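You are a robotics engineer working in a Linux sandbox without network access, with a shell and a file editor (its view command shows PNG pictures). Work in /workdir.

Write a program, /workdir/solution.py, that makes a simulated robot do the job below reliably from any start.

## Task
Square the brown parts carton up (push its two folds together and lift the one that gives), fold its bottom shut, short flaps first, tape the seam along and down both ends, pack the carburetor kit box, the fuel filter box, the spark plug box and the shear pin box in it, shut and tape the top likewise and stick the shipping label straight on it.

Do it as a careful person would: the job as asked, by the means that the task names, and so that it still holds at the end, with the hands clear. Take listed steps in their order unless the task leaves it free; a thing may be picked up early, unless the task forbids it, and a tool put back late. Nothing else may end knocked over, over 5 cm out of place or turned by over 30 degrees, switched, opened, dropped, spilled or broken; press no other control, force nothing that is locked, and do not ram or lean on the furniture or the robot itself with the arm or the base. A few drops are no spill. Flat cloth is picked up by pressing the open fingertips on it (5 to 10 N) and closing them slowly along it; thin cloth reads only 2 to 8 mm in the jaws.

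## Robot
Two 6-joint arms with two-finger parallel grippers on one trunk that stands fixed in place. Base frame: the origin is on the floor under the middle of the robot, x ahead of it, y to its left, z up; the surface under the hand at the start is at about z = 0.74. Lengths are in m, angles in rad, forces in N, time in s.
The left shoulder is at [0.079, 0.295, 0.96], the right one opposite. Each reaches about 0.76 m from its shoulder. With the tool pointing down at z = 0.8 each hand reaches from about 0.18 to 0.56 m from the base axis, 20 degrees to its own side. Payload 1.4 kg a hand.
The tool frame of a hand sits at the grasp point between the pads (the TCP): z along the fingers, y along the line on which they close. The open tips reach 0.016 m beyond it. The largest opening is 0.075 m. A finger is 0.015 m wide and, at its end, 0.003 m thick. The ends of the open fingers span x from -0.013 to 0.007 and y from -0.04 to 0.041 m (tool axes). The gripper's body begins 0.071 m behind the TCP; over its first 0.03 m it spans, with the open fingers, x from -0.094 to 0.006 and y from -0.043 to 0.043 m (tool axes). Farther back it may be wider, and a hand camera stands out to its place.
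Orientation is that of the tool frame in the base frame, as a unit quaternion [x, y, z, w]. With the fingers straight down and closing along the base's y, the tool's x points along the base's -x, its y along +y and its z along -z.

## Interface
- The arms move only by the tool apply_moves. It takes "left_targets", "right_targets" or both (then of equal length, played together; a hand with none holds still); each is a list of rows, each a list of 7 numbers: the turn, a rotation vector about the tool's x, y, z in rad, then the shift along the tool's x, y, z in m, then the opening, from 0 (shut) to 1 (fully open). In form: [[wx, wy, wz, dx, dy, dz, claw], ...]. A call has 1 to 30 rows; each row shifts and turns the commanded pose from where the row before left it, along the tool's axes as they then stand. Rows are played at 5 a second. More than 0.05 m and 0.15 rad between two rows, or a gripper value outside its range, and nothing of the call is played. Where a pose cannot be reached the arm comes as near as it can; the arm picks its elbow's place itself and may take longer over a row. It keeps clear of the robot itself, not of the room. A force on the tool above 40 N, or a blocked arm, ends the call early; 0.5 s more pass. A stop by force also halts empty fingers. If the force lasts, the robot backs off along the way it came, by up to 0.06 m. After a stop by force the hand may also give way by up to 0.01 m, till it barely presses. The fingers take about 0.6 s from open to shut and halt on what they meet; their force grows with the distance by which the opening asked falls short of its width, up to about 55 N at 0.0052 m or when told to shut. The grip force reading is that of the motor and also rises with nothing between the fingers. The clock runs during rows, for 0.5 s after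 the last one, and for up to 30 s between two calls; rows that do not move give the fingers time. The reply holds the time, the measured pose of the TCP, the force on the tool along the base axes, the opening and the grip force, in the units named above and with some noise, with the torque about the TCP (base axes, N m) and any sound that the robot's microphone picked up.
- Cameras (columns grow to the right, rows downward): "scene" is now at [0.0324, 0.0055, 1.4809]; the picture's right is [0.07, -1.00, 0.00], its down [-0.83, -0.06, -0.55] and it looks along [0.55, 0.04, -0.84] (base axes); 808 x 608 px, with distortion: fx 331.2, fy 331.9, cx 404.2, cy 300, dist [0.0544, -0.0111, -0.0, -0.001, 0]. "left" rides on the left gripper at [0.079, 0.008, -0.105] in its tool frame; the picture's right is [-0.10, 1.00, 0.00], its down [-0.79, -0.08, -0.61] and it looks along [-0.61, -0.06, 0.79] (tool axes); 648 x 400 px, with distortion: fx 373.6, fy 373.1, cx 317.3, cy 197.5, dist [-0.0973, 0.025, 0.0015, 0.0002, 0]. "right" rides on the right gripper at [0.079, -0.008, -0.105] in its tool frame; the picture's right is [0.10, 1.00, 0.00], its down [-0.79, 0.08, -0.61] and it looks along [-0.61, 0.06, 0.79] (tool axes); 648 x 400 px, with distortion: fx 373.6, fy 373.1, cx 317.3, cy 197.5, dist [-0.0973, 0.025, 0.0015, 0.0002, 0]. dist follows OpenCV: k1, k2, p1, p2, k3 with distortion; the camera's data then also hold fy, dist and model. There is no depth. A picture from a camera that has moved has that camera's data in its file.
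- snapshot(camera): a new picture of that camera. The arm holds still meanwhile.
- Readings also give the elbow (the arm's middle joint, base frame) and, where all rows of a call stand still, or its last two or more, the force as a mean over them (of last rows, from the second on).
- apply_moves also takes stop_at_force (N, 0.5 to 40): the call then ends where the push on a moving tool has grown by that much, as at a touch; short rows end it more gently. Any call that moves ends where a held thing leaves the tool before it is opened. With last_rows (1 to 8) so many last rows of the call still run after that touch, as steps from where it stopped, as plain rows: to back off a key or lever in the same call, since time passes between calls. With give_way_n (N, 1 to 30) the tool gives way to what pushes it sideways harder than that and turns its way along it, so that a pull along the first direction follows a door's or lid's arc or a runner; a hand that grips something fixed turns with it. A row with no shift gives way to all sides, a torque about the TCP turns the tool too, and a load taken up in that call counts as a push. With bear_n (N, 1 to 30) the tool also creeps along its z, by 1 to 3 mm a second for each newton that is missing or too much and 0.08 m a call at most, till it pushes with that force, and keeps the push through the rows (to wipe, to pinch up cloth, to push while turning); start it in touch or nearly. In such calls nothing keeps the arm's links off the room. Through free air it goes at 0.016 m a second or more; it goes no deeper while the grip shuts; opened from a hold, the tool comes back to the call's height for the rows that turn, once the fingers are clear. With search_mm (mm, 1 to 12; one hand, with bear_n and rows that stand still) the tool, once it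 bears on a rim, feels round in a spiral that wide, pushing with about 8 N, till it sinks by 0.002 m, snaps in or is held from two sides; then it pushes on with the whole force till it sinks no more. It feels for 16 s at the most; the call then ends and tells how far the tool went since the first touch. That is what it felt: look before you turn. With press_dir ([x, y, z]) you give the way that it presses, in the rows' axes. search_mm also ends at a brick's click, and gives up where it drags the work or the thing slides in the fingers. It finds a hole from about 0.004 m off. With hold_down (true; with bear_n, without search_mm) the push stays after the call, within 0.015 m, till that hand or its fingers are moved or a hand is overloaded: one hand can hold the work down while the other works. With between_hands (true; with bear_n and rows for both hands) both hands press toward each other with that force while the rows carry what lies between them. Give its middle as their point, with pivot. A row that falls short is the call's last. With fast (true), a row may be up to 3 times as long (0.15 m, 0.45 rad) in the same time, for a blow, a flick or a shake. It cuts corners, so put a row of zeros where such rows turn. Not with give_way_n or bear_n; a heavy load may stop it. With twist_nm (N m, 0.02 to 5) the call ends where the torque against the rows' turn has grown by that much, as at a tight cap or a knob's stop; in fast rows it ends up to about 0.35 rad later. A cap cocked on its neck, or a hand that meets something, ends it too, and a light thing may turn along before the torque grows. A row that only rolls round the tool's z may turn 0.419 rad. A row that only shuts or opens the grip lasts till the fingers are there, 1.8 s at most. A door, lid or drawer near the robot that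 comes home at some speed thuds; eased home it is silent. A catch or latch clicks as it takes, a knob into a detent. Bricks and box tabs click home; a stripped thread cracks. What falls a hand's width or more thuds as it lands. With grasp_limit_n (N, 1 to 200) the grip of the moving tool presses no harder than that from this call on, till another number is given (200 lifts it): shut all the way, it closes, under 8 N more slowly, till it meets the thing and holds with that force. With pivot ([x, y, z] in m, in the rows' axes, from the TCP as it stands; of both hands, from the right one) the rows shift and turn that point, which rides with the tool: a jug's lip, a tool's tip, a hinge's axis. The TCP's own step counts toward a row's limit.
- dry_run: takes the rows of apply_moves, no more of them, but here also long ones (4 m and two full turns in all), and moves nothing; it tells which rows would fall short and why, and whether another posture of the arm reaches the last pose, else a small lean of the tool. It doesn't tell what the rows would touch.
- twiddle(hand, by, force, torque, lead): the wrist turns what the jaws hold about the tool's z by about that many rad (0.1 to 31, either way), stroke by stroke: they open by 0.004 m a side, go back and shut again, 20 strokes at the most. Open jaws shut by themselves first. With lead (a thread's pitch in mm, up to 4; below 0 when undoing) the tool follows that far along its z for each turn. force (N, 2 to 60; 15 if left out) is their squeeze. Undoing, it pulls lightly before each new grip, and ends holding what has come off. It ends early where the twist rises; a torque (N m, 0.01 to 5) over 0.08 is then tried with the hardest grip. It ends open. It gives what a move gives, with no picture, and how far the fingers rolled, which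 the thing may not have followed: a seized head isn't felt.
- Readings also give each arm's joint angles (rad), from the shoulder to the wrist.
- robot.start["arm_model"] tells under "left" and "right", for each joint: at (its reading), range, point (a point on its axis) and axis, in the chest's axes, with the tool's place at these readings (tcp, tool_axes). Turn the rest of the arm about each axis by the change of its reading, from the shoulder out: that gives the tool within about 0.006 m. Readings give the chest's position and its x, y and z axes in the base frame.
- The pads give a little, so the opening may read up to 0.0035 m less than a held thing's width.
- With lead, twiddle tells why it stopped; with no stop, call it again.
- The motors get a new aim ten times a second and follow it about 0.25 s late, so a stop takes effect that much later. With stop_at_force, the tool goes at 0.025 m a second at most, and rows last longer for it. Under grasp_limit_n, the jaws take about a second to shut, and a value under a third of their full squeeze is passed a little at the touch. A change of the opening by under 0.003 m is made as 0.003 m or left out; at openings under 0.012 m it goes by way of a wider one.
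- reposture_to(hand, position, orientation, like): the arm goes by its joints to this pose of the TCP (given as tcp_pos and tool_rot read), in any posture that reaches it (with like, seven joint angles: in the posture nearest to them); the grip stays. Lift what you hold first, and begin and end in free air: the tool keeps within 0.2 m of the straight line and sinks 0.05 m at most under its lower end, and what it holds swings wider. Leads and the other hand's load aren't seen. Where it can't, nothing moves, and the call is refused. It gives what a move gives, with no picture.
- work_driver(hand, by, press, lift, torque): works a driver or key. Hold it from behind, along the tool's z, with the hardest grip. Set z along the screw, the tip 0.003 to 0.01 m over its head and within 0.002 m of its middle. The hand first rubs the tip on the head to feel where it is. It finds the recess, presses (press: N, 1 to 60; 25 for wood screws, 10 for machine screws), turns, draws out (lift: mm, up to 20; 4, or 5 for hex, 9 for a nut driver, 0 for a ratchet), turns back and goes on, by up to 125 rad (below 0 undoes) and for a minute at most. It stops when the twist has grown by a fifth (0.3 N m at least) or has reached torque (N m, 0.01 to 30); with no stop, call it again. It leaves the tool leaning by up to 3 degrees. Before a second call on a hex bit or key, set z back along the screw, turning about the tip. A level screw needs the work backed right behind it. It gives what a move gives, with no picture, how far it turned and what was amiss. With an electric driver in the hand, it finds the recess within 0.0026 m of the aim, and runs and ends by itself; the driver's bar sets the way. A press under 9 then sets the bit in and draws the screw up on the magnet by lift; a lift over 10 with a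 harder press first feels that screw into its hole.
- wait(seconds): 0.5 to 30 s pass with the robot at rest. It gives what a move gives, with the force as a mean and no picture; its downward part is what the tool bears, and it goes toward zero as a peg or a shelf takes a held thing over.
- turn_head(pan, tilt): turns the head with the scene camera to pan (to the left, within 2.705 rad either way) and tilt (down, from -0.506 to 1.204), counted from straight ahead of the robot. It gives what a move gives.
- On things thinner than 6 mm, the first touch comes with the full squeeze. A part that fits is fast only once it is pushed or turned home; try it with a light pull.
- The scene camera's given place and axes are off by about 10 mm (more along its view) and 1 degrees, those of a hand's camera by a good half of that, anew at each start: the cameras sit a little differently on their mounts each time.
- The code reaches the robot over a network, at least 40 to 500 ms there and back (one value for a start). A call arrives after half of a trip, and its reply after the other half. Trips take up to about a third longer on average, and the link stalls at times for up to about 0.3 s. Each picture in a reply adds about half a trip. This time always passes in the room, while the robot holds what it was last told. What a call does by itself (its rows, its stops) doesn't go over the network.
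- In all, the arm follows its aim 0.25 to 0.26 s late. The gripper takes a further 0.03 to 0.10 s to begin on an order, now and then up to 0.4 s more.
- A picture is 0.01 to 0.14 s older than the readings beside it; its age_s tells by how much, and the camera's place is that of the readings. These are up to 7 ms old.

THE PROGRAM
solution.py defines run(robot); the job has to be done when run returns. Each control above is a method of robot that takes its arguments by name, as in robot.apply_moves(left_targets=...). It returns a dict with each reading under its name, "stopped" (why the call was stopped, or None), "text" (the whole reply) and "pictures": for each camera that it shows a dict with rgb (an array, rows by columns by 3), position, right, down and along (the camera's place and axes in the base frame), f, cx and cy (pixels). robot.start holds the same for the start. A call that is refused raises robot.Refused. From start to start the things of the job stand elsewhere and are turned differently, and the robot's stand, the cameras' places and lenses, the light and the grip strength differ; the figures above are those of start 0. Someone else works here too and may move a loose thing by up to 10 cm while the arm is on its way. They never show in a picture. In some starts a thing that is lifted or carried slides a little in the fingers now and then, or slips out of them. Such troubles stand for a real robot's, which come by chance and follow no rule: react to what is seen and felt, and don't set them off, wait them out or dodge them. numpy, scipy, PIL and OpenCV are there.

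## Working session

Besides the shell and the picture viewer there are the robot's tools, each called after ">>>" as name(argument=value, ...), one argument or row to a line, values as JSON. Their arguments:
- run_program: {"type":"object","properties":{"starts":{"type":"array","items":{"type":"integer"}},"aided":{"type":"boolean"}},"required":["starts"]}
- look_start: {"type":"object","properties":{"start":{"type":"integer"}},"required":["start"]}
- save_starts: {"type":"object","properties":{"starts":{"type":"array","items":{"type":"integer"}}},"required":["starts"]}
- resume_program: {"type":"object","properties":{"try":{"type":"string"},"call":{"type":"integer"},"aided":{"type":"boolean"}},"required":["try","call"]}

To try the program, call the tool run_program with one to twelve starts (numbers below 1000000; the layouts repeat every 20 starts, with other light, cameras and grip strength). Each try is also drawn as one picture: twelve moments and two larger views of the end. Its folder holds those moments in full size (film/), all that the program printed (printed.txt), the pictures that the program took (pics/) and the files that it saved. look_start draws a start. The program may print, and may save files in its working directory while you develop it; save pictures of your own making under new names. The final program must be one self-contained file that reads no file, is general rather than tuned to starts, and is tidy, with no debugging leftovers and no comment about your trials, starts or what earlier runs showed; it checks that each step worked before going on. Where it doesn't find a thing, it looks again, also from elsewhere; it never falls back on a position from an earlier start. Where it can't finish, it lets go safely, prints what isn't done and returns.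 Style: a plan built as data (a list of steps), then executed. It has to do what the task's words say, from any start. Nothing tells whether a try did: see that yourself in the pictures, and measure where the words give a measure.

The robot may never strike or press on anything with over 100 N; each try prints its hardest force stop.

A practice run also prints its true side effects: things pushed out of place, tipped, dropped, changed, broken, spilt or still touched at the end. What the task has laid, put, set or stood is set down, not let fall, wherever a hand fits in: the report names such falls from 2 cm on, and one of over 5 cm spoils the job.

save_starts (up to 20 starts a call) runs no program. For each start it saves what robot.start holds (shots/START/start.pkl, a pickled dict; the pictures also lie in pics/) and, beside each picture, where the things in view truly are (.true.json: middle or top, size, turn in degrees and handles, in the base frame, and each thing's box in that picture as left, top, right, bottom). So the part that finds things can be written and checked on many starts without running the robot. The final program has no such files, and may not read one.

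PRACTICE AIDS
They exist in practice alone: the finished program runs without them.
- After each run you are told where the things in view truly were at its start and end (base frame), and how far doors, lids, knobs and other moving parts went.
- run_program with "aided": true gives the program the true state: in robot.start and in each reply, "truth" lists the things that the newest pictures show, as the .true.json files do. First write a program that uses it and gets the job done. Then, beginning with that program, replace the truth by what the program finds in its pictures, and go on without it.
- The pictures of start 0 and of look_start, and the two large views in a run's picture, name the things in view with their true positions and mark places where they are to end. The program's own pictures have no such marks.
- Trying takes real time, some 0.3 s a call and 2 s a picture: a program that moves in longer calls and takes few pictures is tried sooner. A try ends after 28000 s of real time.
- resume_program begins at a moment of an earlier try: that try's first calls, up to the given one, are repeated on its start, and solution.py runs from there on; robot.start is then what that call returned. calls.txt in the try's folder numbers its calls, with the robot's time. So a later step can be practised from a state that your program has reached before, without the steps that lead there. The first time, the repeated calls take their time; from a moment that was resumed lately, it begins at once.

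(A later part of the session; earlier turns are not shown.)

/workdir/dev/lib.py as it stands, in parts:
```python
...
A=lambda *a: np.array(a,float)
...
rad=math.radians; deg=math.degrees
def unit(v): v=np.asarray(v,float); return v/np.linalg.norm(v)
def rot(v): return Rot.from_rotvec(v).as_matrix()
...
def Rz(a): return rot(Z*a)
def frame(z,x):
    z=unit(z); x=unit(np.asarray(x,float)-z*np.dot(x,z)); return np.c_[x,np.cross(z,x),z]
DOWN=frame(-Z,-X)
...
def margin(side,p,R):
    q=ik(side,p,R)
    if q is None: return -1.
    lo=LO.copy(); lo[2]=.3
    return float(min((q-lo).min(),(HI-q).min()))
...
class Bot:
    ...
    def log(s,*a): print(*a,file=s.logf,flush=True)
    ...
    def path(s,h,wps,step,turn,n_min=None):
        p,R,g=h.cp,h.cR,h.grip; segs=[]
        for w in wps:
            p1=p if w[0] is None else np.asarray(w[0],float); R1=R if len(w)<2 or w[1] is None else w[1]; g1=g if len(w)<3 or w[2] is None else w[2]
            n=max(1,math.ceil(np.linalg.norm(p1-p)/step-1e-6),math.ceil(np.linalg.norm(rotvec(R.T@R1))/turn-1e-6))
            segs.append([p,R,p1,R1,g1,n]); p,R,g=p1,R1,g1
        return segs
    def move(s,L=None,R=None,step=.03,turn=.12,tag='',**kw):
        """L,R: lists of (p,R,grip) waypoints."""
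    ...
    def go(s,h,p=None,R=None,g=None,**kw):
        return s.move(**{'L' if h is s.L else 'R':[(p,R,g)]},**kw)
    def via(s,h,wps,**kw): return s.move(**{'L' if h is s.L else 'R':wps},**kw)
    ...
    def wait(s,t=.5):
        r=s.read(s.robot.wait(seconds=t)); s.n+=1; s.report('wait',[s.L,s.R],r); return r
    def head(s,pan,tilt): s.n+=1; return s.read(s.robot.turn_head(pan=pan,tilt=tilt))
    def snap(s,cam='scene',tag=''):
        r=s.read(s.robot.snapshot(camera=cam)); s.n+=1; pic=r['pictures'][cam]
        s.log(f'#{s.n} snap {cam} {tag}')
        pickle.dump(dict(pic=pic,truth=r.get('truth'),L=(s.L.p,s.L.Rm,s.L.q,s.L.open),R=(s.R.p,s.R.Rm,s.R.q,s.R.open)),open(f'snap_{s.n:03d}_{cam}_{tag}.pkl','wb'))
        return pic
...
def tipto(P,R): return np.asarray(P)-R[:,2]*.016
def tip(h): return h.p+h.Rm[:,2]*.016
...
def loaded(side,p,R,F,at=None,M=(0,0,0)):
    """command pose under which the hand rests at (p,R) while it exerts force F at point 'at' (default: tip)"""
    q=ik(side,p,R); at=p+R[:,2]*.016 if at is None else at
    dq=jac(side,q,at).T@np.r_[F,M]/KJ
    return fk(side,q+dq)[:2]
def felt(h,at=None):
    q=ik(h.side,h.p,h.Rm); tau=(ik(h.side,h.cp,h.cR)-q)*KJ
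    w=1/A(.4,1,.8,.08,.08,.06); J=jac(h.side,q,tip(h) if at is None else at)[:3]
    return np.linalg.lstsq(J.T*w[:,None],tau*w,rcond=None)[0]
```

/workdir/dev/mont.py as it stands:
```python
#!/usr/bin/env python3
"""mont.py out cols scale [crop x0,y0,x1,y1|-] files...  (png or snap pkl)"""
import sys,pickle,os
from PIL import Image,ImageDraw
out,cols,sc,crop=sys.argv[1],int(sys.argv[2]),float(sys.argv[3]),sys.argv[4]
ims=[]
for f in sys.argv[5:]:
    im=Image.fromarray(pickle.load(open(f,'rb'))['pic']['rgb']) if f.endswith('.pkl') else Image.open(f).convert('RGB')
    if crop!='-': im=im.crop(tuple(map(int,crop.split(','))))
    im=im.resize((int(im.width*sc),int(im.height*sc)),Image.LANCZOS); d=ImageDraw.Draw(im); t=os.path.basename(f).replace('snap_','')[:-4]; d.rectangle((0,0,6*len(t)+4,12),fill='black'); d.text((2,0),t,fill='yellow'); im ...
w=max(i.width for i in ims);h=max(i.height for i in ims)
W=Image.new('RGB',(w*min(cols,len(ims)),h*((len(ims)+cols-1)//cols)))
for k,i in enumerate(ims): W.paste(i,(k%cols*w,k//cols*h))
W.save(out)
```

```bash
cd /workdir && D=$(dev/last); cat $D/log.txt; dev/mont.py pics/a.png 3 1 200,130,640,400 $D/snap*.pkl
```

```text
tilts 19 19
#2  L 435,150,758 e5,0,21 F-3,2,12 o0 R 434,-269,752 e4,1,15 F-2,0,8 o0   | C[430,15,742]y-90t0 lw2
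#3  L 429,121,763 e-1,4,1 F-5,1,1 o0 R 432,-244,754 e4,-7,-1 F5,-2,0 o0   | C[430,16,742]y-90t0 lw2
#4  L 429,118,764 e-3,26,-7 F-3,7,0 o0 R 431,-242,754 e5,-28,-7 F0,-6,-1 o0   | C[430,16,742]y-90t0 lw2
#5  L 429,116,764 e-3,56,-21 F-4,13,2 o0 R 431,-239,754 e9,-55,-18 F-4,-11,1 o0   | C[430,16,742]y-90t0 lw2
#6  L 429,114,765 e1,83,-38 F-8,19,2 o0 R 431,-237,755 e15,-81,-31 F-6,-17,2 o0   | C[430,16,742]y-90t0 lw2
#7  L 429,112,766 e6,106,-53 F-3,24,2 o0 R 432,-234,755 e22,-102,-43 F-1,-25,0 o0   | C[431,16,742]y-90t0 lw2
#8  L 424,124,761 e9,140,-75 F2,0,0 o0 R 433,-241,755 e29,-129,-57 F1,-1,1 o0 stopped in row 3 (right hand): the arm was blocked (hand on something outside); the comman stops so far: 1 | stopped in row 3 (right hand): the arm was blocked (hand on something outside); the commanded pose is now the measured one | C[429,18,742]y-90t0 lw2
[0. 0. 0.] [0. 0. 0.]
#9 snap scene 
#10  L 428,140,814 e-2,-10,-5 F0,0,-4 o0 R 424,-264,807 e-6,5,-8 F0,0,-3 o0  stops so far: 1 | C[429,16,742]y-90t0 lw2
tilts 30 5
#11  L 436,140,760 e7,-14,24 F-6,4,11 o0 R 433,-256,754 e4,10,16 F-1,-1,10 o0  stops so far: 1 | C[429,16,742]y-90t0 lw2
#12  L 431,121,763 e3,-1,-2 F-3,5,-1 o0 R 432,-243,756 e3,-13,0 F2,-5,2 o0  stops so far: 1 | C[428,12,742]y-90t0 lw2
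#13  L 431,120,763 e3,18,-11 F-5,9,1 o0 R 431,-240,756 e2,-35,-3 F-2,-10,0 o0  stops so far: 1 | C[428,13,742]y-90t0 lw2
#14  L 431,118,764 e6,43,-25 F1,15,0 o0 R 432,-238,756 e4,-66,-11 F2,-16,0 o0  stops so far: 1 | C[428,13,742]y-90t0 lw2
#15  L 431,116,765 e11,66,-40 F2,22,0 o0 R 432,-235,756 e7,-96,-22 F1,-23,0 o0  stops so far: 1 | C[428,13,742]y-90t0 lw2
#16  L 431,114,766 e17,84,-55 F5,26,0 o0 R 433,-233,756 e12,-120,-33 F-3,-28,0 o0  stops so far: 1 | C[428,13,742]y-90t0 lw2
#17  L 432,119,764 e26,107,-73 F3,1,2 o0 R 427,-247,756 e12,-159,-47 F0,1,-1 o0 stopped in row 3 (right hand): the arm was blocked; the commanded pose is now the measured stops so far: 2 | stopped in row 3 (right hand): the arm was blocked; the commanded pose is now the measured one | C[428,10,742]y-91t0 lw2
[0. 0. 0.] [0. 0. 0.]
#18 snap scene 
#19  L 424,149,816 e-6,-4,-7 F4,-1,-2 o0 R 429,-255,808 e0,10,-8 F0,2,-2 o0  stops so far: 2 | C[421,21,742]y-88t0 lw2
tilts 5 5
#20  L 420,143,756 e3,-9,18 F-1,1,10 o0 R 443,-247,754 e12,13,16 F0,-1,9 o0  stops so far: 2 | C[421,21,742]y-88t0 lw2
#21  L 416,126,763 e-5,10,4 F-6,6,1 o0 R 440,-228,755 e10,-3,0 F-1,-4,0 o0  stops so far: 2 | C[420,27,744]y-88t1 lw2
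#22  L 416,124,762 e-10,36,-4 F-5,10,2 o0 R 440,-226,756 e11,-26,-3 F3,-8,-2 o0  stops so far: 2 | C[420,27,743]y-89t1 lw2
#23  L 417,122,764 e-14,71,-17 F2,14,0 o0 R 440,-223,756 e14,-57,-11 F2,-15,-2 o0  stops so far: 2 | C[420,27,743]y-89t1 lw2
#24  L 417,119,764 e-15,104,-34 F-4,22,2 o0 R 441,-221,756 e20,-87,-21 F4,-21,-2 o0  stops so far: 2 | C[421,27,743]y-89t1 lw2
#25  L 410,128,762 e-21,143,-54 F0,-1,-1 o0 R 442,-228,756 e26,-120,-32 F0,0,0 o0 stopped in row 4 (left hand): the arm was blocked (hand on something outside); the command stops so far: 3 | stopped in row 4 (left hand): the arm was blocked (hand on something outside); the commanded pose is now the measured one | C[421,28,742]y-88t0 lw2
[0. 0. 0.] [0. 0. 0.]
#26 snap scene 
#27  L 420,145,814 e4,-6,-5 F2,-2,-2 o0 R 426,-254,807 e-5,5,-9 F6,2,-3 o0  stops so far: 3 | C[423,27,742]y-90t0 lw2
tilts 5 30
#28  L 434,147,756 e11,-11,19 F-4,2,9 o0 R 427,-253,750 e4,8,14 F-6,-2,9 o0  stops so far: 3 | C[423,27,742]y-90t0 lw2
#29  L 430,126,762 e5,4,3 F-2,3,1 o0 R 427,-234,752 e6,-5,-2 F5,-5,-2 o0  stops so far: 3 | C[422,27,743]y-90t0 lw2
#30  L 430,125,762 e2,30,-3 F-2,8,1 o0 R 424,-232,752 e7,-22,-9 F-3,-8,1 o0  stops so far: 3 | C[422,28,742]y-90t0 lw2
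#31  L 432,123,763 e0,65,-15 F-4,15,0 o0 R 424,-229,752 e12,-46,-21 F4,-16,-1 o0  stops so far: 3 | C[423,28,742]y-91t0 lw2
#32  L 434,120,764 e3,99,-31 F0,20,0 o0 R 425,-227,753 e19,-69,-34 F-1,-20,-2 o0  stops so far: 3 | C[424,28,742]y-91t0 lw2
#33  L 428,130,760 e0,137,-50 F0,0,0 o0 R 427,-232,752 e27,-93,-49 F2,0,0 o0 stopped in row 4 (left hand): the arm was blocked (hand on something outside); the command stops so far: 4 | stopped in row 4 (left hand): the arm was blocked (hand on something outside); the commanded pose is now the measured one | C[424,30,742]y-91t0 lw2
[0. 0. 0.] [0. 0. 0.]
#34 snap scene 
#35  L 424,150,812 e1,-7,-7 F1,-1,-3 o0 R 417,-254,806 e-6,6,-6 F2,0,-2 o0  stops so far: 4 | C[423,30,742]y-92t0 lw2
tilts 60 60
#36  L 430,163,773 e1,-10,43 F2,1,-3 o0 R 411,-256,779 e-2,7,49 F-4,3,2 o0 stopped in row 12 (right hand): the arm was blocked (forearm on something outside); the co the right forearm leant on something, up to 18 N | stops so far: 5 | stopped in row 12 (right hand): the arm was blocked (forearm on something outside); the commanded pose is now the measured one | C[423,30,742]y-92t0 lw2
#37  L 425,146,776 e0,0,1 F4,2,-2 o0 R 409,-236,777 e-3,1,-5 F4,-4,-2 o0  stops so far: 5 | C[423,30,742]y-92t0 lw2
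#38  L 420,136,782 e0,2,-1 F2,2,-2 o0 R 407,-225,783 e-2,-1,-5 F3,-2,-2 o0  stops so far: 5 | C[423,30,742]y-92t0 lw2
#39  L 416,120,793 e2,2,0 F5,3,-4 o0 R 405,-207,796 e-1,-1,-3 F-1,1,-1 o0  stops so far: 5 | C[423,30,742]y-92t0 lw2
#40  L 408,104,802 e1,1,-1 F4,2,-1 o0 R 403,-191,807 e0,-1,-3 F3,-2,-3 o0  stops so far: 5 | C[423,30,742]y-92t0 lw2
#41  L 402,91,814 e0,2,1 F0,1,1 o0 R 401,-179,819 e0,-2,0 F-1,1,1 o0  stops so far: 5 | C[423,30,742]y-92t0 lw2
#42  L 395,79,823 e0,2,1 F4,2,-2 o0 R 398,-167,829 e0,-2,1 F-1,0,1 o0  stops so far: 5 | C[423,30,742]y-92t0 lw2
[ 1.102  -1.6033  0.4774] [ 1.526   1.5854 -0.3783]
#43 snap scene 
#44  L 425,170,835 e-3,-3,-1 F-1,0,-2 o0 R 410,-260,836 e-3,3,-5 F4,-1,-3 o0  stops so far: 5 | C[423,30,742]y-92t0 lw2
```

```bash
cd /workdir && cat > solution.py <<'E'
import sys; sys.path.insert(0,'/workdir/dev')
from lib import *
def run(robot):
    b=Bot(robot); L,R=b.L,b.R
    b.head(0,1.1)
    c=A(*b.truth['carton']['centre']); yaw=rad(b.truth['carton']['yaw']+90); C=Rz(yaw); c[2]=.74
    W=lambda bb,a,z: c+C@A(bb,a,z)
    TL=lambda t:C@rot(X*rad(-t))@DOWN; TR=lambda t:C@rot(X*rad(t))@DOWN
    RL,RR=TL(19),TR(19)
    b.move(L=[(tipto(W(0,.13,.06),RL),RL,0),(tipto(W(0,.13,-.018),RL),RL,0)],R=[(tipto(W(0,-.28,.06),RR),RR,0),(tipto(W(0,-.28,-.018),RR),RR,0)])
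    zl,zr=tip(L)[2]-.74+.001,tip(R)[2]-.74+.001
    pl,pr=W(0,.107,zl),W(0,-.257,zr); ax=C@Y
    def push(F,tl,tr,hl,hr):
        a,c=pl+Z*hl,pr+Z*hr; d=unit(a-c)
        b.move(L=[loaded(1,tipto(a,TL(tl)),TL(tl),-d*F+Z*(2 if hl else -1))],R=[loaded(-1,tipto(c,TR(tr)),TR(tr),d*F+Z*(2 if hr else -1))],step=.01,turn=.05,tag=f'{F} {tl} {tr}')
        return b.last['stopped'] or b.truth['carton left wall']['now']>3
    for F in (4,12,24): push(F,19,19,0,0)
    for h in (.005,.015,.025): push(24,19,19,0,h)
    for tl in (20,15,25,30,35,10):
        for tr in (25,20,15,10,5):
            if push(24,tl,tr,0,.025): b.snap('scene'); return
    b.snap('scene')
E
```

```text
(no output)
```

>>> run_program(
  starts=[8],
  aided=true,
)

```text
start 8: the program ran to its end; ended at 47 s after 39 calls; force stops 0; side effects: parcel right is still touched; parcel left is still touched; picture: runs/010_start8/film.png
truly, at the start (base frame, m): brown parts carton middle [0.43, 0.015, 0.742], turned -90.0 degrees; carburetor kit box middle [0.516, 0.378, 0.757], turned -5.0 degrees; brown parts carton inside top [0.383, 0.015, 0.818], turned -90.0 degrees; fuel filter box middle [0.53, 0.284, 0.761], turned -42.0 degrees; spark plug box middle [0.313, 0.286, 0.753], turned 172.0 degrees; shear pin box middle [0.327, 0.404, 0.755], turned -26.0 degrees; shipping label middle [0.6, -0.305, 0.815], turned -90.0 degrees; brown parts carton back bottom flap middle [0.339, -0.135, 0.751], turned to 0.0 degrees (shut 90.0, open 0.0); brown parts carton front bottom flap middle [0.339, 0.015, 0.742], turned to 0.0 degrees (shut 90.0, open 0.0); brown parts carton left bottom flap middle [0.343, 0.045, 0.748], turned to 0.0 degrees (shut 90.0, open 0.0); brown parts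 carton back wall middle [0.43, -0.135, 0.751], turned to 178.0 degrees (shut 90.0, open 0.0); brown parts carton left wall middle [0.43, 0.045, 0.748], turned to 2.0 degrees (shut 90.0, open 0.0); brown parts carton left top flap middle [0.517, 0.045, 0.748], turned to 0.0 degrees (shut 90.0, open 0.0); brown parts carton back top flap middle [0.521, -0.135, 0.751], turned to 0.0 degrees (shut 90.0, open 0.0); brown parts carton front top flap middle [0.521, 0.015, 0.742], turned to 0.0 degrees (shut 90.0, open 0.0)
truly, at the end (base frame, m): brown parts carton middle [0.432, 0.018, 0.749], turned -91.0 degrees; carburetor kit box middle [0.516, 0.378, 0.757], turned -5.0 degrees; brown parts carton inside top [0.385, 0.023, 0.825], turned -91.0 degrees; fuel filter box middle [0.53, 0.284, 0.761], turned -42.0 degrees; spark plug box middle [0.313, 0.286, 0.753], turned 172.0 degrees; shear pin box middle [0.327, 0.404, 0.755], turned -26.0 degrees; shipping label middle [0.6, -0.305, 0.815], turned -90.0 degrees; brown parts carton left wall middle [0.433, 0.049, 0.753], turned to 2.0 degrees (shut 90.0, open 0.0); brown parts carton right wall middle [0.43, -0.162, 0.762], turned to 2.0 degrees (shut 90.0, open 0.0); brown parts carton back wall middle [0.43, -0.131, 0.766], turned to 178.0 degrees (shut 90.0, open 0.0); brown parts carton left top flap middle [0.52, 0.047, 0.753], turned to 0.0 degrees (shut 90.0, open 0.0); brown parts carton left bottom flap middle [0.345, 0.05, 0.753], turned to 0.0 degrees (shut 90.0, open 0.0); brown parts carton right bottom flap middle [0.343, -0.16, 0.761], turned to -0.0 degrees (shut 90.0, open 0.0); brown parts carton back top flap middle [0.522, -0.132, 0.766], turned to 0.0 degrees (shut 90.0, open 0.0); brown parts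 carton front top flap middle [0.524, 0.017, 0.749], turned to 0.2 degrees (shut 90.0, open 0.0); brown parts carton front bottom flap middle [0.341, 0.019, 0.749], turned to 0.1 degrees (shut 90.0, open 0.0)
truly, parts that move: brown parts carton back bottom flap turns from 90 (shut) to 0 (open) degrees: 0 at the start, 0 to 0 on the way, 0 at the end; brown parts carton front bottom flap turns from 90 (shut) to 0 (open) degrees: 0 at the start, 0 to 0.1 on the way, 0.1 at the end; brown parts carton left bottom flap turns from 90 (shut) to 0 (open) degrees: 0 at the start, 0 to 0 on the way, 0 at the end; brown parts carton back wall turns from 90 (shut) to 0 (open) degrees: 178 at the start, 178 to 178 on the way, 178 at the end; brown parts carton left wall turns from 90 (shut) to 0 (open) degrees: 2 at the start, 2 to 2 on the way, 2 at the end; brown parts carton left top flap turns from 90 (shut) to 0 (open) degrees: 0 at the start, 0 to 0 on the way, 0 at the end; brown parts carton back top flap turns from 90 (shut) to 0 (open) degrees: 0 at the start, 0 to 0 on the way, 0 at the end; brown parts carton front top flap turns from 90 (shut) to 0 (open) degrees: 0 at the start, 0 to 0.3 on the way, 0.2 at the end
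```

```bash
cd /workdir && D=$(dev/last); cut -c1-140 $D/log.txt | sed 's/ o0//g'| awk 'NR<10||NR%4==0' ; tail -3 $D/log.txt
```

```text
#2  L 435,150,758 e5,0,21 F-3,2,12 R 434,-269,752 e4,1,15 F-2,0,8   | C[430,15,742]y-90t0 lw2
#3 4 19 19 L 430,121,762 e0,11,0 F-4,2,2 R 432,-242,754 e4,-13,-2 F-1,-3,2   | C[429,17,743]y-90t0 lw2
#4 12 19 19 L 431,118,763 e-1,46,-15 F-8,11,2 R 432,-240,754 e8,-45,-12 F-2,-11,0   | C[430,17,743]y-90t0 lw2
#5 24 19 19 L 430,114,764 e4,93,-42 F0,19,0 R 432,-236,755 e17,-90,-34 F0,-21,1   | C[430,17,743]y-90t0 lw2
#6 24 19 19 L 430,114,763 e3,94,-44 F-2,20,2 R 431,-235,759 e15,-92,-43 F3,-20,-2   | C[429,17,743]y-90t0 lw2
#7 24 19 19 L 430,114,763 e3,95,-46 F-3,20,-1 R 430,-235,768 e15,-91,-42 F1,-20,-2   | C[429,17,746]y-90t2 lw2
#8 24 19 19 L 430,114,764 e3,95,-48 F-2,21,0 R 430,-234,778 e15,-90,-40 F-2,-21,-1   | C[429,17,749]y-90t3 lw2
#9 24 20 25 L 430,115,763 e4,95,-49 F-1,19,2 R 428,-234,786 e15,-82,-34 F-4,-17,1   | C[429,19,751]y-90t5 lw2
#10 24 20 20 L 430,115,763 e4,95,-49 F-2,20,0 R 430,-233,784 e15,-88,-35 F2,-24,-2   | C[429,19,750]y-90t5 lw2
#13 24 20 5 L 430,116,763 e4,95,-49 F-1,19,1 R 433,-229,780 e8,-101,-29 F3,-23,-2   | C[429,19,748]y-90t3 lw2
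#17 24 15 10 L 431,113,763 e1,102,-48 F-6,25,-1 R 433,-231,781 e12,-97,-32 F0,-22,-1   | C[430,19,749]y-90t4 lw2
#21 24 25 15 L 432,119,763 e9,90,-48 F2,19,1 R 432,-230,784 e14,-90,-32 F2,-23,0   | C[430,21,750]y-90t4 lw2
#25 24 30 20 L 432,122,764 e12,83,-47 F1,18,1 R 430,-231,788 e15,-85,-30 F-3,-22,2   | C[430,21,752]y-90t5 lw2
#29 24 35 25 L 432,124,764 e15,77,-45 F-5,20,3 R 429,-231,791 e17,-80,-30 F0,-19,1   | C[430,22,753]y-90t6 lw2
#33 24 35 5 L 432,124,764 e15,77,-45 F-2,20,2 R 434,-227,780 e8,-98,-28 F-1,-22,0   | C[431,22,749]y-90t3 lw2
#37 24 10 10 L 434,111,763 e1,109,-46 F-4,24,-1 R 433,-231,780 e12,-97,-32 F2,-22,-1   | C[432,18,749]y-91t4 lw2
#37 24 10 10 L 434,111,763 e1,109,-46 F-4,24,-1 o0 R 433,-231,780 e12,-97,-32 F2,-22,-1 o0   | C[432,18,749]y-91t4 lw2
#38 24 10 5 L 434,111,763 e1,109,-46 F-3,24,-1 o0 R 433,-230,779 e8,-101,-29 F-4,-23,0 o0   | C[432,18,749]y-91t3 lw2
#39 snap scene 
```

```bash
cd /workdir
cat > solution.py <<'E'
import sys; sys.path.insert(0,'/workdir/dev')
from lib import *
def run(robot):
    b=Bot(robot); L,R=b.L,b.R
    b.head(0,1.1)
    c=A(*b.truth['carton']['centre']); yaw=rad(b.truth['carton']['yaw']+90); C=Rz(yaw); c[2]=.74
    W=lambda bb,a,z: c+C@A(bb,a,z)
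    # camera low, looking at the near edge
    for h,a in((L,.1),(L,-.04),(R,-.25)):
        Rr=C@frame(A(.25,0,-1),-X)
        b.via(h,[(tipto(W(-.1,a,.1),Rr),Rr,1),(tipto(W(-.1,a,.025),Rr),Rr,1)]); b.snap(h.name); b.go(h,h.cp+A(0,.15*h.side,.12))
    TL=lambda t:C@rot(X*rad(-t))@DOWN; TR=lambda t:C@rot(X*rad(t))@DOWN
    RL,RR=TL(45),TR(45)
    for dl,dr in((0,.005),(0.002,.003),(0.001,.007),(0.003,.005)):
        c=A(*b.truth['carton']['centre']); yaw=rad(b.truth['carton']['yaw']+90); C=Rz(yaw); c[2]=.74;RL,RR=TL(45),TR(45)
        b.move(L=[(tipto(W(0,.125,.06),RL),RL,0),(tipto(W(0,.125,-.012),RL),RL,0)],R=[(tipto(W(0,-.275,.06),RR),RR,0),(tipto(W(0,-.275,-.018),RR),RR,0)])
        zl,zr=tip(L)[2]-.74+.001+dl,tip(R)[2]-.74+.001+dr
        for k in range(3):
            b.move(L=[(L.cp+Z*(.74+zl-tip(L)[2]+(.012 if k==0 else 0)),)],R=[(R.cp+Z*(.74+zr-tip(R)[2]+(.014 if k==0 else 0)),)])
        ol,orr=L.cp[2]-L.p[2],R.cp[2]-R.p[2]
        pl,pr=W(0,.107,zl+ol),W(0,-.257,zr+orr)
        def push(F,hr):
            a,c=pl,pr+Z*hr; d=unit(a-c)
            b.move(L=[loaded(1,tipto(a,RL),RL,-d*F)],R=[loaded(-1,tipto(c,RR),RR,d*F)],step=.01,turn=.05,tag=f'{F}')
            return b.last['stopped'] or b.truth['carton left wall']['now']>3
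        for F,h in((5,0),(15,0),(25,.01),(33,.02),(39,.02)):
            if push(F,h): break
        b.snap('scene')
        if b.truth['carton left wall']['now']>3: return
        b.move(L=[(tipto(pl,RL),RL),(tipto(pl+A(0,.02,.05),RL),)],R=[(tipto(pr,RR),RR),(tipto(pr+A(0,-.02,.05),RR),)],step=.02)
E
```

```text
(no output)
```

>>> run_program(
  starts=[8],
  aided=true,
)

```text
start 8: the program ran to its end; ended at 71 s after 54 calls; force stops 1, the hardest at 40 N; side effects: none; picture: runs/011_start8/film.png
truly, at the start (base frame, m): brown parts carton middle [0.43, 0.015, 0.742], turned -90.0 degrees; carburetor kit box middle [0.516, 0.378, 0.757], turned -5.0 degrees; brown parts carton inside top [0.383, 0.015, 0.818], turned -90.0 degrees; fuel filter box middle [0.53, 0.284, 0.761], turned -42.0 degrees; spark plug box middle [0.313, 0.286, 0.753], turned 172.0 degrees; shear pin box middle [0.327, 0.404, 0.755], turned -26.0 degrees; shipping label middle [0.6, -0.305, 0.815], turned -90.0 degrees; brown parts carton back bottom flap middle [0.339, -0.135, 0.751], turned to 0.0 degrees (shut 90.0, open 0.0); brown parts carton front bottom flap middle [0.339, 0.015, 0.742], turned to 0.0 degrees (shut 90.0, open 0.0); brown parts carton left bottom flap middle [0.343, 0.045, 0.748], turned to 0.0 degrees (shut 90.0, open 0.0); brown parts carton back wall middle [0.43, -0.135, 0.751], turned to 178.0 degrees (shut 90.0, open 0.0); brown parts carton left wall middle [0.43, 0.045, 0.748], turned to 2.0 degrees (shut 90.0, open 0.0); brown parts carton left top flap middle [0.517, 0.045, 0.748], turned to 0.0 degrees (shut 90.0, open 0.0); brown parts carton back top flap middle [0.521, -0.135, 0.751], turned to 0.0 degrees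 (shut 90.0, open 0.0); brown parts carton front top flap middle [0.521, 0.015, 0.742], turned to 0.0 degrees (shut 90.0, open 0.0)
truly, at the end (base frame, m): brown parts carton middle [0.408, -0.075, 0.742], turned -88.0 degrees; carburetor kit box middle [0.516, 0.378, 0.757], turned -5.0 degrees; brown parts carton inside top [0.361, -0.077, 0.818], turned -88.0 degrees; fuel filter box middle [0.53, 0.284, 0.761], turned -42.0 degrees; spark plug box middle [0.313, 0.286, 0.753], turned 172.0 degrees; shear pin box middle [0.327, 0.404, 0.755], turned -26.0 degrees; shipping label middle [0.6, -0.305, 0.815], turned -90.0 degrees; red tape gun middle [0.438, -0.453, 0.769], turned -1.0 degrees; brown parts carton left wall middle [0.407, -0.045, 0.748], turned to 2.0 degrees (shut 90.0, open 0.0); brown parts carton right wall middle [0.415, -0.255, 0.744], turned to 2.0 degrees (shut 90.0, open 0.0); brown parts carton left top flap middle [0.494, -0.042, 0.748], turned to -0.1 degrees (shut 90.0, open 0.0); brown parts carton left bottom flap middle [0.32, -0.048, 0.748], turned to -0.0 degrees (shut 90.0, open 0.0); brown parts carton right top flap middle [0.502, -0.252, 0.745], turned to 0.3 degrees (shut 90.0, open 0.0); brown parts carton back wall middle [0.414, -0.225, 0.751], turned to 178.0 degrees (shut 90.0, open 0.0); brown parts carton front top flap middle [0.499, -0.072, 0.742], turned to 0.5 degrees (shut 90.0, open 0.0); brown parts carton front bottom flap middle [0.317, -0.078, 0.742], turned to 0.4 degrees (shut 90.0, open 0.0)
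truly, parts that move: brown parts carton back bottom flap turns from 90 (shut) to 0 (open) degrees: 0 at the start, -0.2 to 0 on the way, -0.2 at the end; brown parts carton front bottom flap turns from 90 (shut) to 0 (open) degrees: 0 at the start, 0 to 0.4 on the way, 0.4 at the end; brown parts carton left bottom flap turns from 90 (shut) to 0 (open) degrees: 0 at the start, 0 to 0 on the way, -0 at the end; brown parts carton back wall turns from 90 (shut) to 0 (open) degrees: 178 at the start, 178 to 178 on the way, 178 at the end; brown parts carton left wall turns from 90 (shut) to 0 (open) degrees: 2 at the start, 2 to 2 on the way, 2 at the end; brown parts carton left top flap turns from 90 (shut) to 0 (open) degrees: 0 at the start, -0.1 to 0 on the way, -0.1 at the end; brown parts carton back top flap turns from 90 (shut) to 0 (open) degrees: 0 at the start, -0.3 to 0 on the way, -0.3 at the end; brown parts carton front top flap turns from 90 (shut) to 0 (open) degrees: 0 at the start, 0 to 0.5 on the way, 0.5 at the end
```

```bash
cd /workdir && D=$(dev/last); grep -E "^#[0-9]+ (5|25|33|39) " $D/log.txt | sed 's/ o0//g; s/stopped in.*|/STOP/' | cut -c1-140 ; dev/mont.py pics/a.png 3 2.4 210,30,430,230 $D/snap*left*.pkl $D/snap*right*.pkl
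```

```text
#15 5 L 431,132,761 e3,15,0 F0,6,2 R 428,-246,757 e2,-11,-8 F4,-6,-2   | C[430,18,742]y-90t0 lw2 rw2
#17 25 L 411,62,802 e0,3,-3 F-4,1,1 R 411,-176,803 e0,-1,-6 F7,-3,-4   | C[429,-7,742]y-90t0 lw2 rw2
#18 33 L 402,42,822 e-1,3,-6 F-5,-1,1 R 404,-156,824 e-1,-1,-6 F3,-2,-2   | C[429,-7,742]y-90t0 lw2 rw2
#19 39 L 394,28,837 e0,2,-6 F-4,0,0 R 401,-141,837 e0,-1,-4 F4,-2,-2   | C[429,-7,742]y-90t0 lw2 rw2
#26 5 L 428,107,763 e1,12,-5 F1,4,1 R 428,-270,758 e2,-13,-7 F4,-8,-1   | C[429,-7,743]y-91t1 lw2 rw2
#28 25 L 425,102,765 e14,64,-46 F-2,22,-1 R 426,-263,767 e15,-69,-43 F2,-22,-3   | C[428,-6,746]y-91t0 lw2 rw2
#29 33 L 426,99,767 e25,81,-67 F1,29,-2 R 426,-261,781 e20,-87,-52 F0,-30,-1   | C[428,-6,750]y-91t3 lw2 rw2
#30 39 L 426,97,767 e33,92,-82 F-3,34,0 R 426,-259,785 e23,-100,-60 F1,-34,0   | C[428,-6,751]y-91t3 lw2 rw2
#37 5 L 400,53,768 e-2,5,1 F-3,1,1 R 414,-304,774 e-2,-1,-4 F-4,1,0   | C[408,-61,743]y-88t0 lw2 rw2
#39 25 L 394,-4,812 e-2,3,-9 F2,0,-3 R 402,-240,816 e0,-2,-5 F3,-2,-1   | C[408,-75,742]y-88t0 lw2 rw2
#40 33 L 387,-24,836 e-1,2,-11 F1,0,-3 R 398,-219,838 e-1,-2,-4 F3,-2,-2   | C[408,-75,742]y-88t0 lw2 rw2
#41 39 L 380,-37,855 e0,2,-9 F0,1,-2 R 398,-203,849 e0,-1,-4 F2,-3,0   | C[408,-75,742]y-88t0 lw2 rw2
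#48 5 L 403,29,777 e-2,2,-1 F-3,1,2 R 416,-331,783 e2,-7,-10 F6,-6,-4  stops so far: 1, the hardest at 40 N | C[408,-75,742]y-88t0 lw2 rw2
#50 25 L 393,-28,824 e-4,3,-11 F-2,0,-2 R 404,-263,823 e0,-4,-13 F5,-3,-3  stops so far: 1, the hardest at 40 N | C[408,-75,742]y-88t0 lw2 r
#51 33 L 385,-48,851 e-3,3,-12 F3,-1,-3 R 403,-243,844 e2,-5,-13 F6,-3,-2  stops so far: 1, the hardest at 40 N | C[408,-75,742]y-88t0 lw2 r
#52 39 L 377,-60,870 e-2,3,-11 F-2,0,-2 R 403,-228,856 e2,-6,-11 F1,-1,-1  stops so far: 1, the hardest at 40 N | C[408,-75,742]y-88t0 lw2 r
```

View /workdir/pics/a.png

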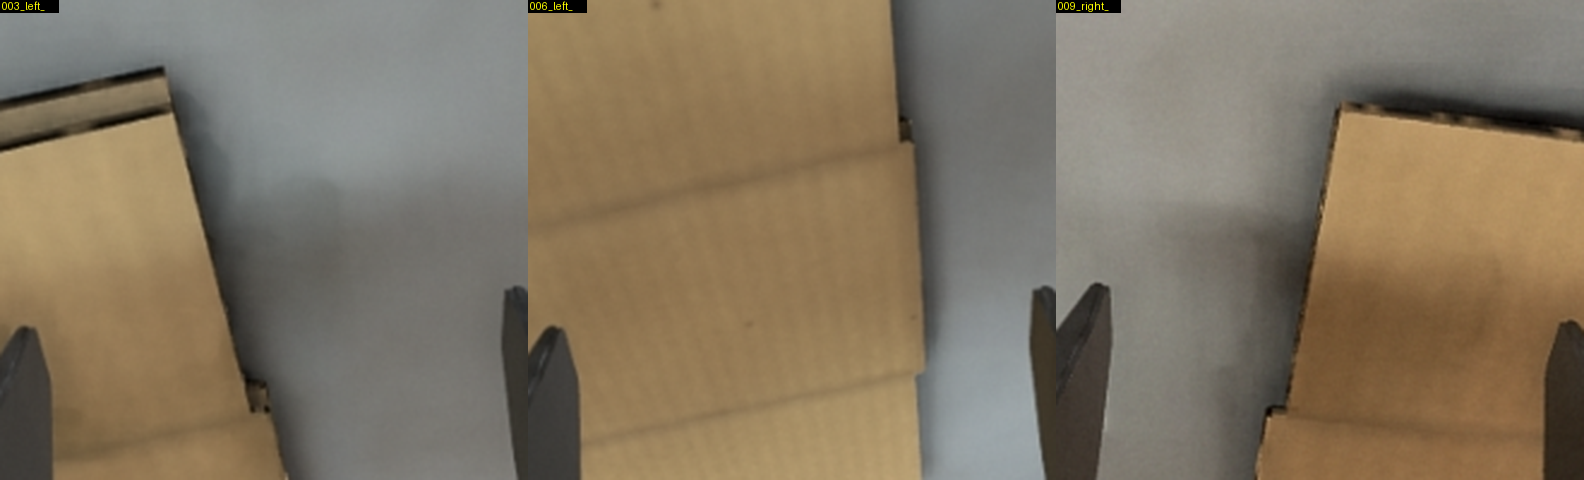

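```bash
cd /workdir
cat > solution.py <<'E'
import sys; sys.path.insert(0,'/workdir/dev')
from lib import *
def run(robot):
    b=Bot(robot); L,R=b.L,b.R
    b.head(0,1.1)
    def cf():
        c=A(*b.truth['carton']['centre']); C=Rz(rad(b.truth['carton']['yaw']+90)); c[2]=.74
        return C,lambda bb,a,z: c+C@A(bb,a,z)
    C,W=cf()
    RL=C@rot(X*rad(-19))@DOWN
    hd=Rz(rad(15))
    RR=C@hd@frame(A(math.sin(rad(35)),0,-math.cos(rad(35))),Y)
    b.log(margin(-1,W(-.14,-.17,.01),RR),margin(-1,W(-.14,-.17,.01),RR@Rz(math.pi)))
    if margin(-1,W(-.14,-.17,.01),RR)<margin(-1,W(-.14,-.17,.01),RR@Rz(math.pi)): RR=RR@Rz(math.pi)
    b.move(L=[(tipto(W(0,.02,.1),RL),RL,0),(tipto(W(0,.02,-.008),RL),RL,0)],R=[(tipto(W(-.145,-.17,.12),RR),RR,0),(tipto(W(-.145,-.17,-.008),RR),RR,0)])
    z0=tip(R)[2]-.74
    b.snap('scene')
    b.go(R,*loaded(-1,tipto(W(-.125,-.17,z0),RR),RR,C@A(3,0,0)),step=.005)
    for al in (10,20,35,50,65,80):
        a=rad(al)
        b.go(R,*loaded(-1,tipto(W(-.053-.075*math.cos(a),-.17,z0+.07*math.sin(a)),RR),RR,C@A(2,0,1.5)),step=.008)
        b.log('   felt',felt(R).round(1))
    b.snap('scene')
    b.go(R,tipto(W(-.14,-.17,.06),RR),RR,step=.01); b.wait(2); b.snap('scene')
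    b.via(R,[(tipto(W(-.12,-.17,.025),RR),),(tipto(W(-.07,-.17,.02),RR),),loaded(-1,tipto(W(-.068,-.17,.003),RR),RR,A(0,0,-7))],step=.01)
    C,W=cf()
    b.via(L,[(tipto(W(0,.02,.04),RL),),(tipto(W(0,.125,.04),RL),),(tipto(W(0,.125,-.008),RL),)]); z0=tip(L)[2]-.74+.001
    b.snap('scene')
    for al in (0,5,10,15,20,25,30):
        a=rad(al)
        b.go(L,*loaded(1,tipto(W(0,-.105+.212*math.cos(a),z0+.21*math.sin(a)),RL),RL,C@A(0,-4,1.5*(al>0))),step=.008)
        b.log('   felt',felt(L).round(1))
    b.snap('scene')
    b.go(L,L.cp+A(0,.06,0),step=.01); b.wait(2)
    b.via(R,[(tipto(W(-.08,-.17,.015),RR),),(tipto(W(-.15,-.17,.03),RR),),(tipto(W(-.15,-.2,.1),RR),)],step=.02); b.wait(5)
    b.snap('scene')
E
```

```text
(no output)
```

>>> run_program(
  starts=[8],
  aided=true,
)

```text
start 8: the program ran to its end; ended at 48 s after 30 calls; force stops 0; side effects: none; picture: runs/012_start8/film.png
truly, at the start (base frame, m): brown parts carton middle [0.43, 0.015, 0.742], turned -90.0 degrees; carburetor kit box middle [0.516, 0.378, 0.757], turned -5.0 degrees; brown parts carton inside top [0.383, 0.015, 0.818], turned -90.0 degrees; fuel filter box middle [0.53, 0.284, 0.761], turned -42.0 degrees; spark plug box middle [0.313, 0.286, 0.753], turned 172.0 degrees; shear pin box middle [0.327, 0.404, 0.755], turned -26.0 degrees; shipping label middle [0.6, -0.305, 0.815], turned -90.0 degrees; brown parts carton back bottom flap middle [0.339, -0.135, 0.751], turned to 0.0 degrees (shut 90.0, open 0.0); brown parts carton front bottom flap middle [0.339, 0.015, 0.742], turned to 0.0 degrees (shut 90.0, open 0.0); brown parts carton left bottom flap middle [0.343, 0.045, 0.748], turned to 0.0 degrees (shut 90.0, open 0.0); brown parts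 carton back wall middle [0.43, -0.135, 0.751], turned to 178.0 degrees (shut 90.0, open 0.0); brown parts carton left wall middle [0.43, 0.045, 0.748], turned to 2.0 degrees (shut 90.0, open 0.0); brown parts carton left top flap middle [0.517, 0.045, 0.748], turned to 0.0 degrees (shut 90.0, open 0.0); brown parts carton back top flap middle [0.521, -0.135, 0.751], turned to 0.0 degrees (shut 90.0, open 0.0); brown parts carton front top flap middle [0.521, 0.015, 0.742], turned to 0.0 degrees (shut 90.0, open 0.0)
truly, at the end (base frame, m): brown parts carton middle [0.431, 0.012, 0.742], turned -81.0 degrees; carburetor kit box middle [0.516, 0.378, 0.757], turned -5.0 degrees; brown parts carton inside top [0.385, 0.004, 0.818], turned -81.0 degrees; fuel filter box middle [0.53, 0.284, 0.761], turned -42.0 degrees; spark plug box middle [0.313, 0.286, 0.753], turned 172.0 degrees; shear pin box middle [0.327, 0.404, 0.755], turned -26.0 degrees; shipping label middle [0.6, -0.305, 0.815], turned -90.0 degrees; brown parts carton right bottom flap middle [0.373, -0.18, 0.744], turned to -0.0 degrees (shut 90.0, open 0.0); brown parts carton back bottom flap middle [0.364, -0.151, 0.751], turned to 0.4 degrees (shut 90.0, open 0.0); brown parts carton left wall middle [0.427, 0.041, 0.748], turned to 2.0 degrees (shut 90.0, open 0.0); brown parts carton left top flap middle [0.513, 0.055, 0.748], turned to 0.0 degrees (shut 90.0, open 0.0); brown parts carton back wall middle [0.454, -0.137, 0.751], turned to 178.0 degrees (shut 90.0, open 0.0); brown parts carton left bottom flap middle [0.34, 0.028, 0.749], turned to -0.7 degrees (shut 90.0, open 0.0); brown parts carton front top flap middle [0.522, 0.026, 0.742], turned to 0.0 degrees (shut 90.0, open 0.0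); brown parts carton front bottom flap middle [0.341, -0.002, 0.743], turned to 1.2 degrees (shut 90.0, open 0.0); brown parts carton back top flap middle [0.545, -0.123, 0.751], turned to 0.0 degrees (shut 90.0, open 0.0)
truly, parts that move: brown parts carton back bottom flap turns from 90 (shut) to 0 (open) degrees: 0 at the start, -3 to 0.6 on the way, 0.4 at the end; brown parts carton front bottom flap turns from 90 (shut) to 0 (open) degrees: 0 at the start, 0 to 1.2 on the way, 1.2 at the end; brown parts carton left bottom flap turns from 90 (shut) to 0 (open) degrees: 0 at the start, -0.7 to 0 on the way, -0.7 at the end; brown parts carton back wall turns from 90 (shut) to 0 (open) degrees: 178 at the start, 178 to 178 on the way, 178 at the end; brown parts carton left wall turns from 90 (shut) to 0 (open) degrees: 2 at the start, 2 to 2 on the way, 2 at the end; brown parts carton left top flap turns from 90 (shut) to 0 (open) degrees: 0 at the start, 0 to 0 on the way, 0 at the end; brown parts carton back top flap turns from 90 (shut) to 0 (open) degrees: 0 at the start, 0 to 0 on the way, 0 at the end; brown parts carton front top flap turns from 90 (shut) to 0 (open) degrees: 0 at the start, 0 to 0 on the way, 0 at the end
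```

```bash
cd /workdir && D=$(dev/last); sed 's/ o0//g' $D/log.txt | cut -c1-220 ; dev/mont.py pics/a.png 3 1 200,130,640,400 $D/snap*.pkl
```

```text
0.08858616672956598 0.2617167260269677
#2  L 435,40,770 e5,0,23 F-3,3,9 R 277,-155,762 e0,2,17 F-2,0,7  right hand out of reach, approached as far as the arm can: row 21 (row 21: the arm would meet the robot's body; short by 0.016 m and 0.0 rad) | C[430,15,74
#3 snap scene 
#4  R 281,-158,762 e-28,-7,-9 F-24,-1,22   | C[430,15,742]y-90t0 lw2
#5  R 296,-161,773 e-10,-9,-11 F-1,0,-3   | C[433,14,742]y-88t0 bbf-3 lw2
   felt [-3.   0.5  7.1]
#6  R 307,-152,792 e-3,-1,-4 F-1,0,-3   | C[434,14,742]y-88t0 lw2
   felt [-2.8 -0.4  4.7]
#7  R 317,-155,809 e-2,-3,-4 F-2,0,-4   | C[434,14,742]y-88t0 lw2
   felt [-2.3  0.2  3.4]
#8  R 331,-156,823 e-2,-4,-5 F-1,0,-3   | C[434,14,742]y-88t0 lw2
   felt [-3.4  0.3  4.2]
#9  R 349,-155,834 e-2,-3,-5 F0,0,-3   | C[434,14,742]y-88t0 lw2
   felt [-3.1  0.3  4. ]
#10  R 369,-154,844 e-1,-2,0 F-3,-1,0   | C[434,13,742]y-88t0 lw2
   felt [-0.1  0.2  0.2]
#11 snap scene 
#12  R 282,-160,811 e1,-2,-2 F1,1,-2   | C[434,13,742]y-88t0 lw2
#13 wait L 437,39,770 e7,-2,23 F-1,2,8 R 282,-160,811 e1,-2,-2 F2,-1,-2   | C[434,13,742]y-88t0 lw2
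#14 snap scene 
#15  R 357,-167,770 e30,3,36 F-11,-4,28   | C[439,15,743]y-81t0 lw2
#16  L 428,143,759 e8,-1,12 F3,1,6   | C[435,21,745]y-78t2 lw2
#17 snap scene 
#18  L 425,126,762 e-5,20,-6 F-7,6,1   | C[436,21,745]y-78t2 lw2
   felt [-0.2 -3.8 -1.5]
#19  L 427,125,770 e-4,21,-20 F3,2,-5   | C[438,20,746]y-79t2 lw2
   felt [-0.4 -2.9  2.8]
#20  L 427,106,800 e-3,4,-8 F0,0,-2   | C[439,20,746]y-79t2 lw2
   felt [-0.   0.1  2.3]
#21  L 428,101,817 e-2,4,-9 F-2,0,-2   | C[439,20,745]y-79t2 lw2
   felt [ 0.  -0.   1.7]
#22  L 429,96,834 e-2,4,-9 F-5,2,-2   | C[439,20,745]y-79t2 lw2
   felt [0.  0.1 1.8]
#23  L 430,89,851 e-2,4,-10 F-2,1,-2   | C[439,20,745]y-79t2 lw2
   felt [ 0.  -0.   1.6]
#24  L 431,79,868 e-2,2,-9 F0,0,-2   | C[439,20,745]y-79t2 lw2
   felt [0.1 0.4 1.8]
#25 snap scene 
#26  L 435,136,871 e2,-1,-5 F5,-2,-1   | C[440,20,745]y-79t2 lw2
#27 wait L 435,136,872 e2,-1,-5 F5,-1,0 R 363,-164,769 e37,5,35 F-5,-2,16   | C[440,20,745]y-79t2 lw2
#28  R 310,-212,848 e-3,-3,-5 F-1,1,-2   | C[431,12,742]y-81t0 lw2
#29 wait L 435,136,872 e2,-1,-5 F3,-2,0 R 311,-212,848 e-2,-3,-5 F-1,1,-2   | C[431,12,742]y-81t0 lw2
#30 snap scene 
```

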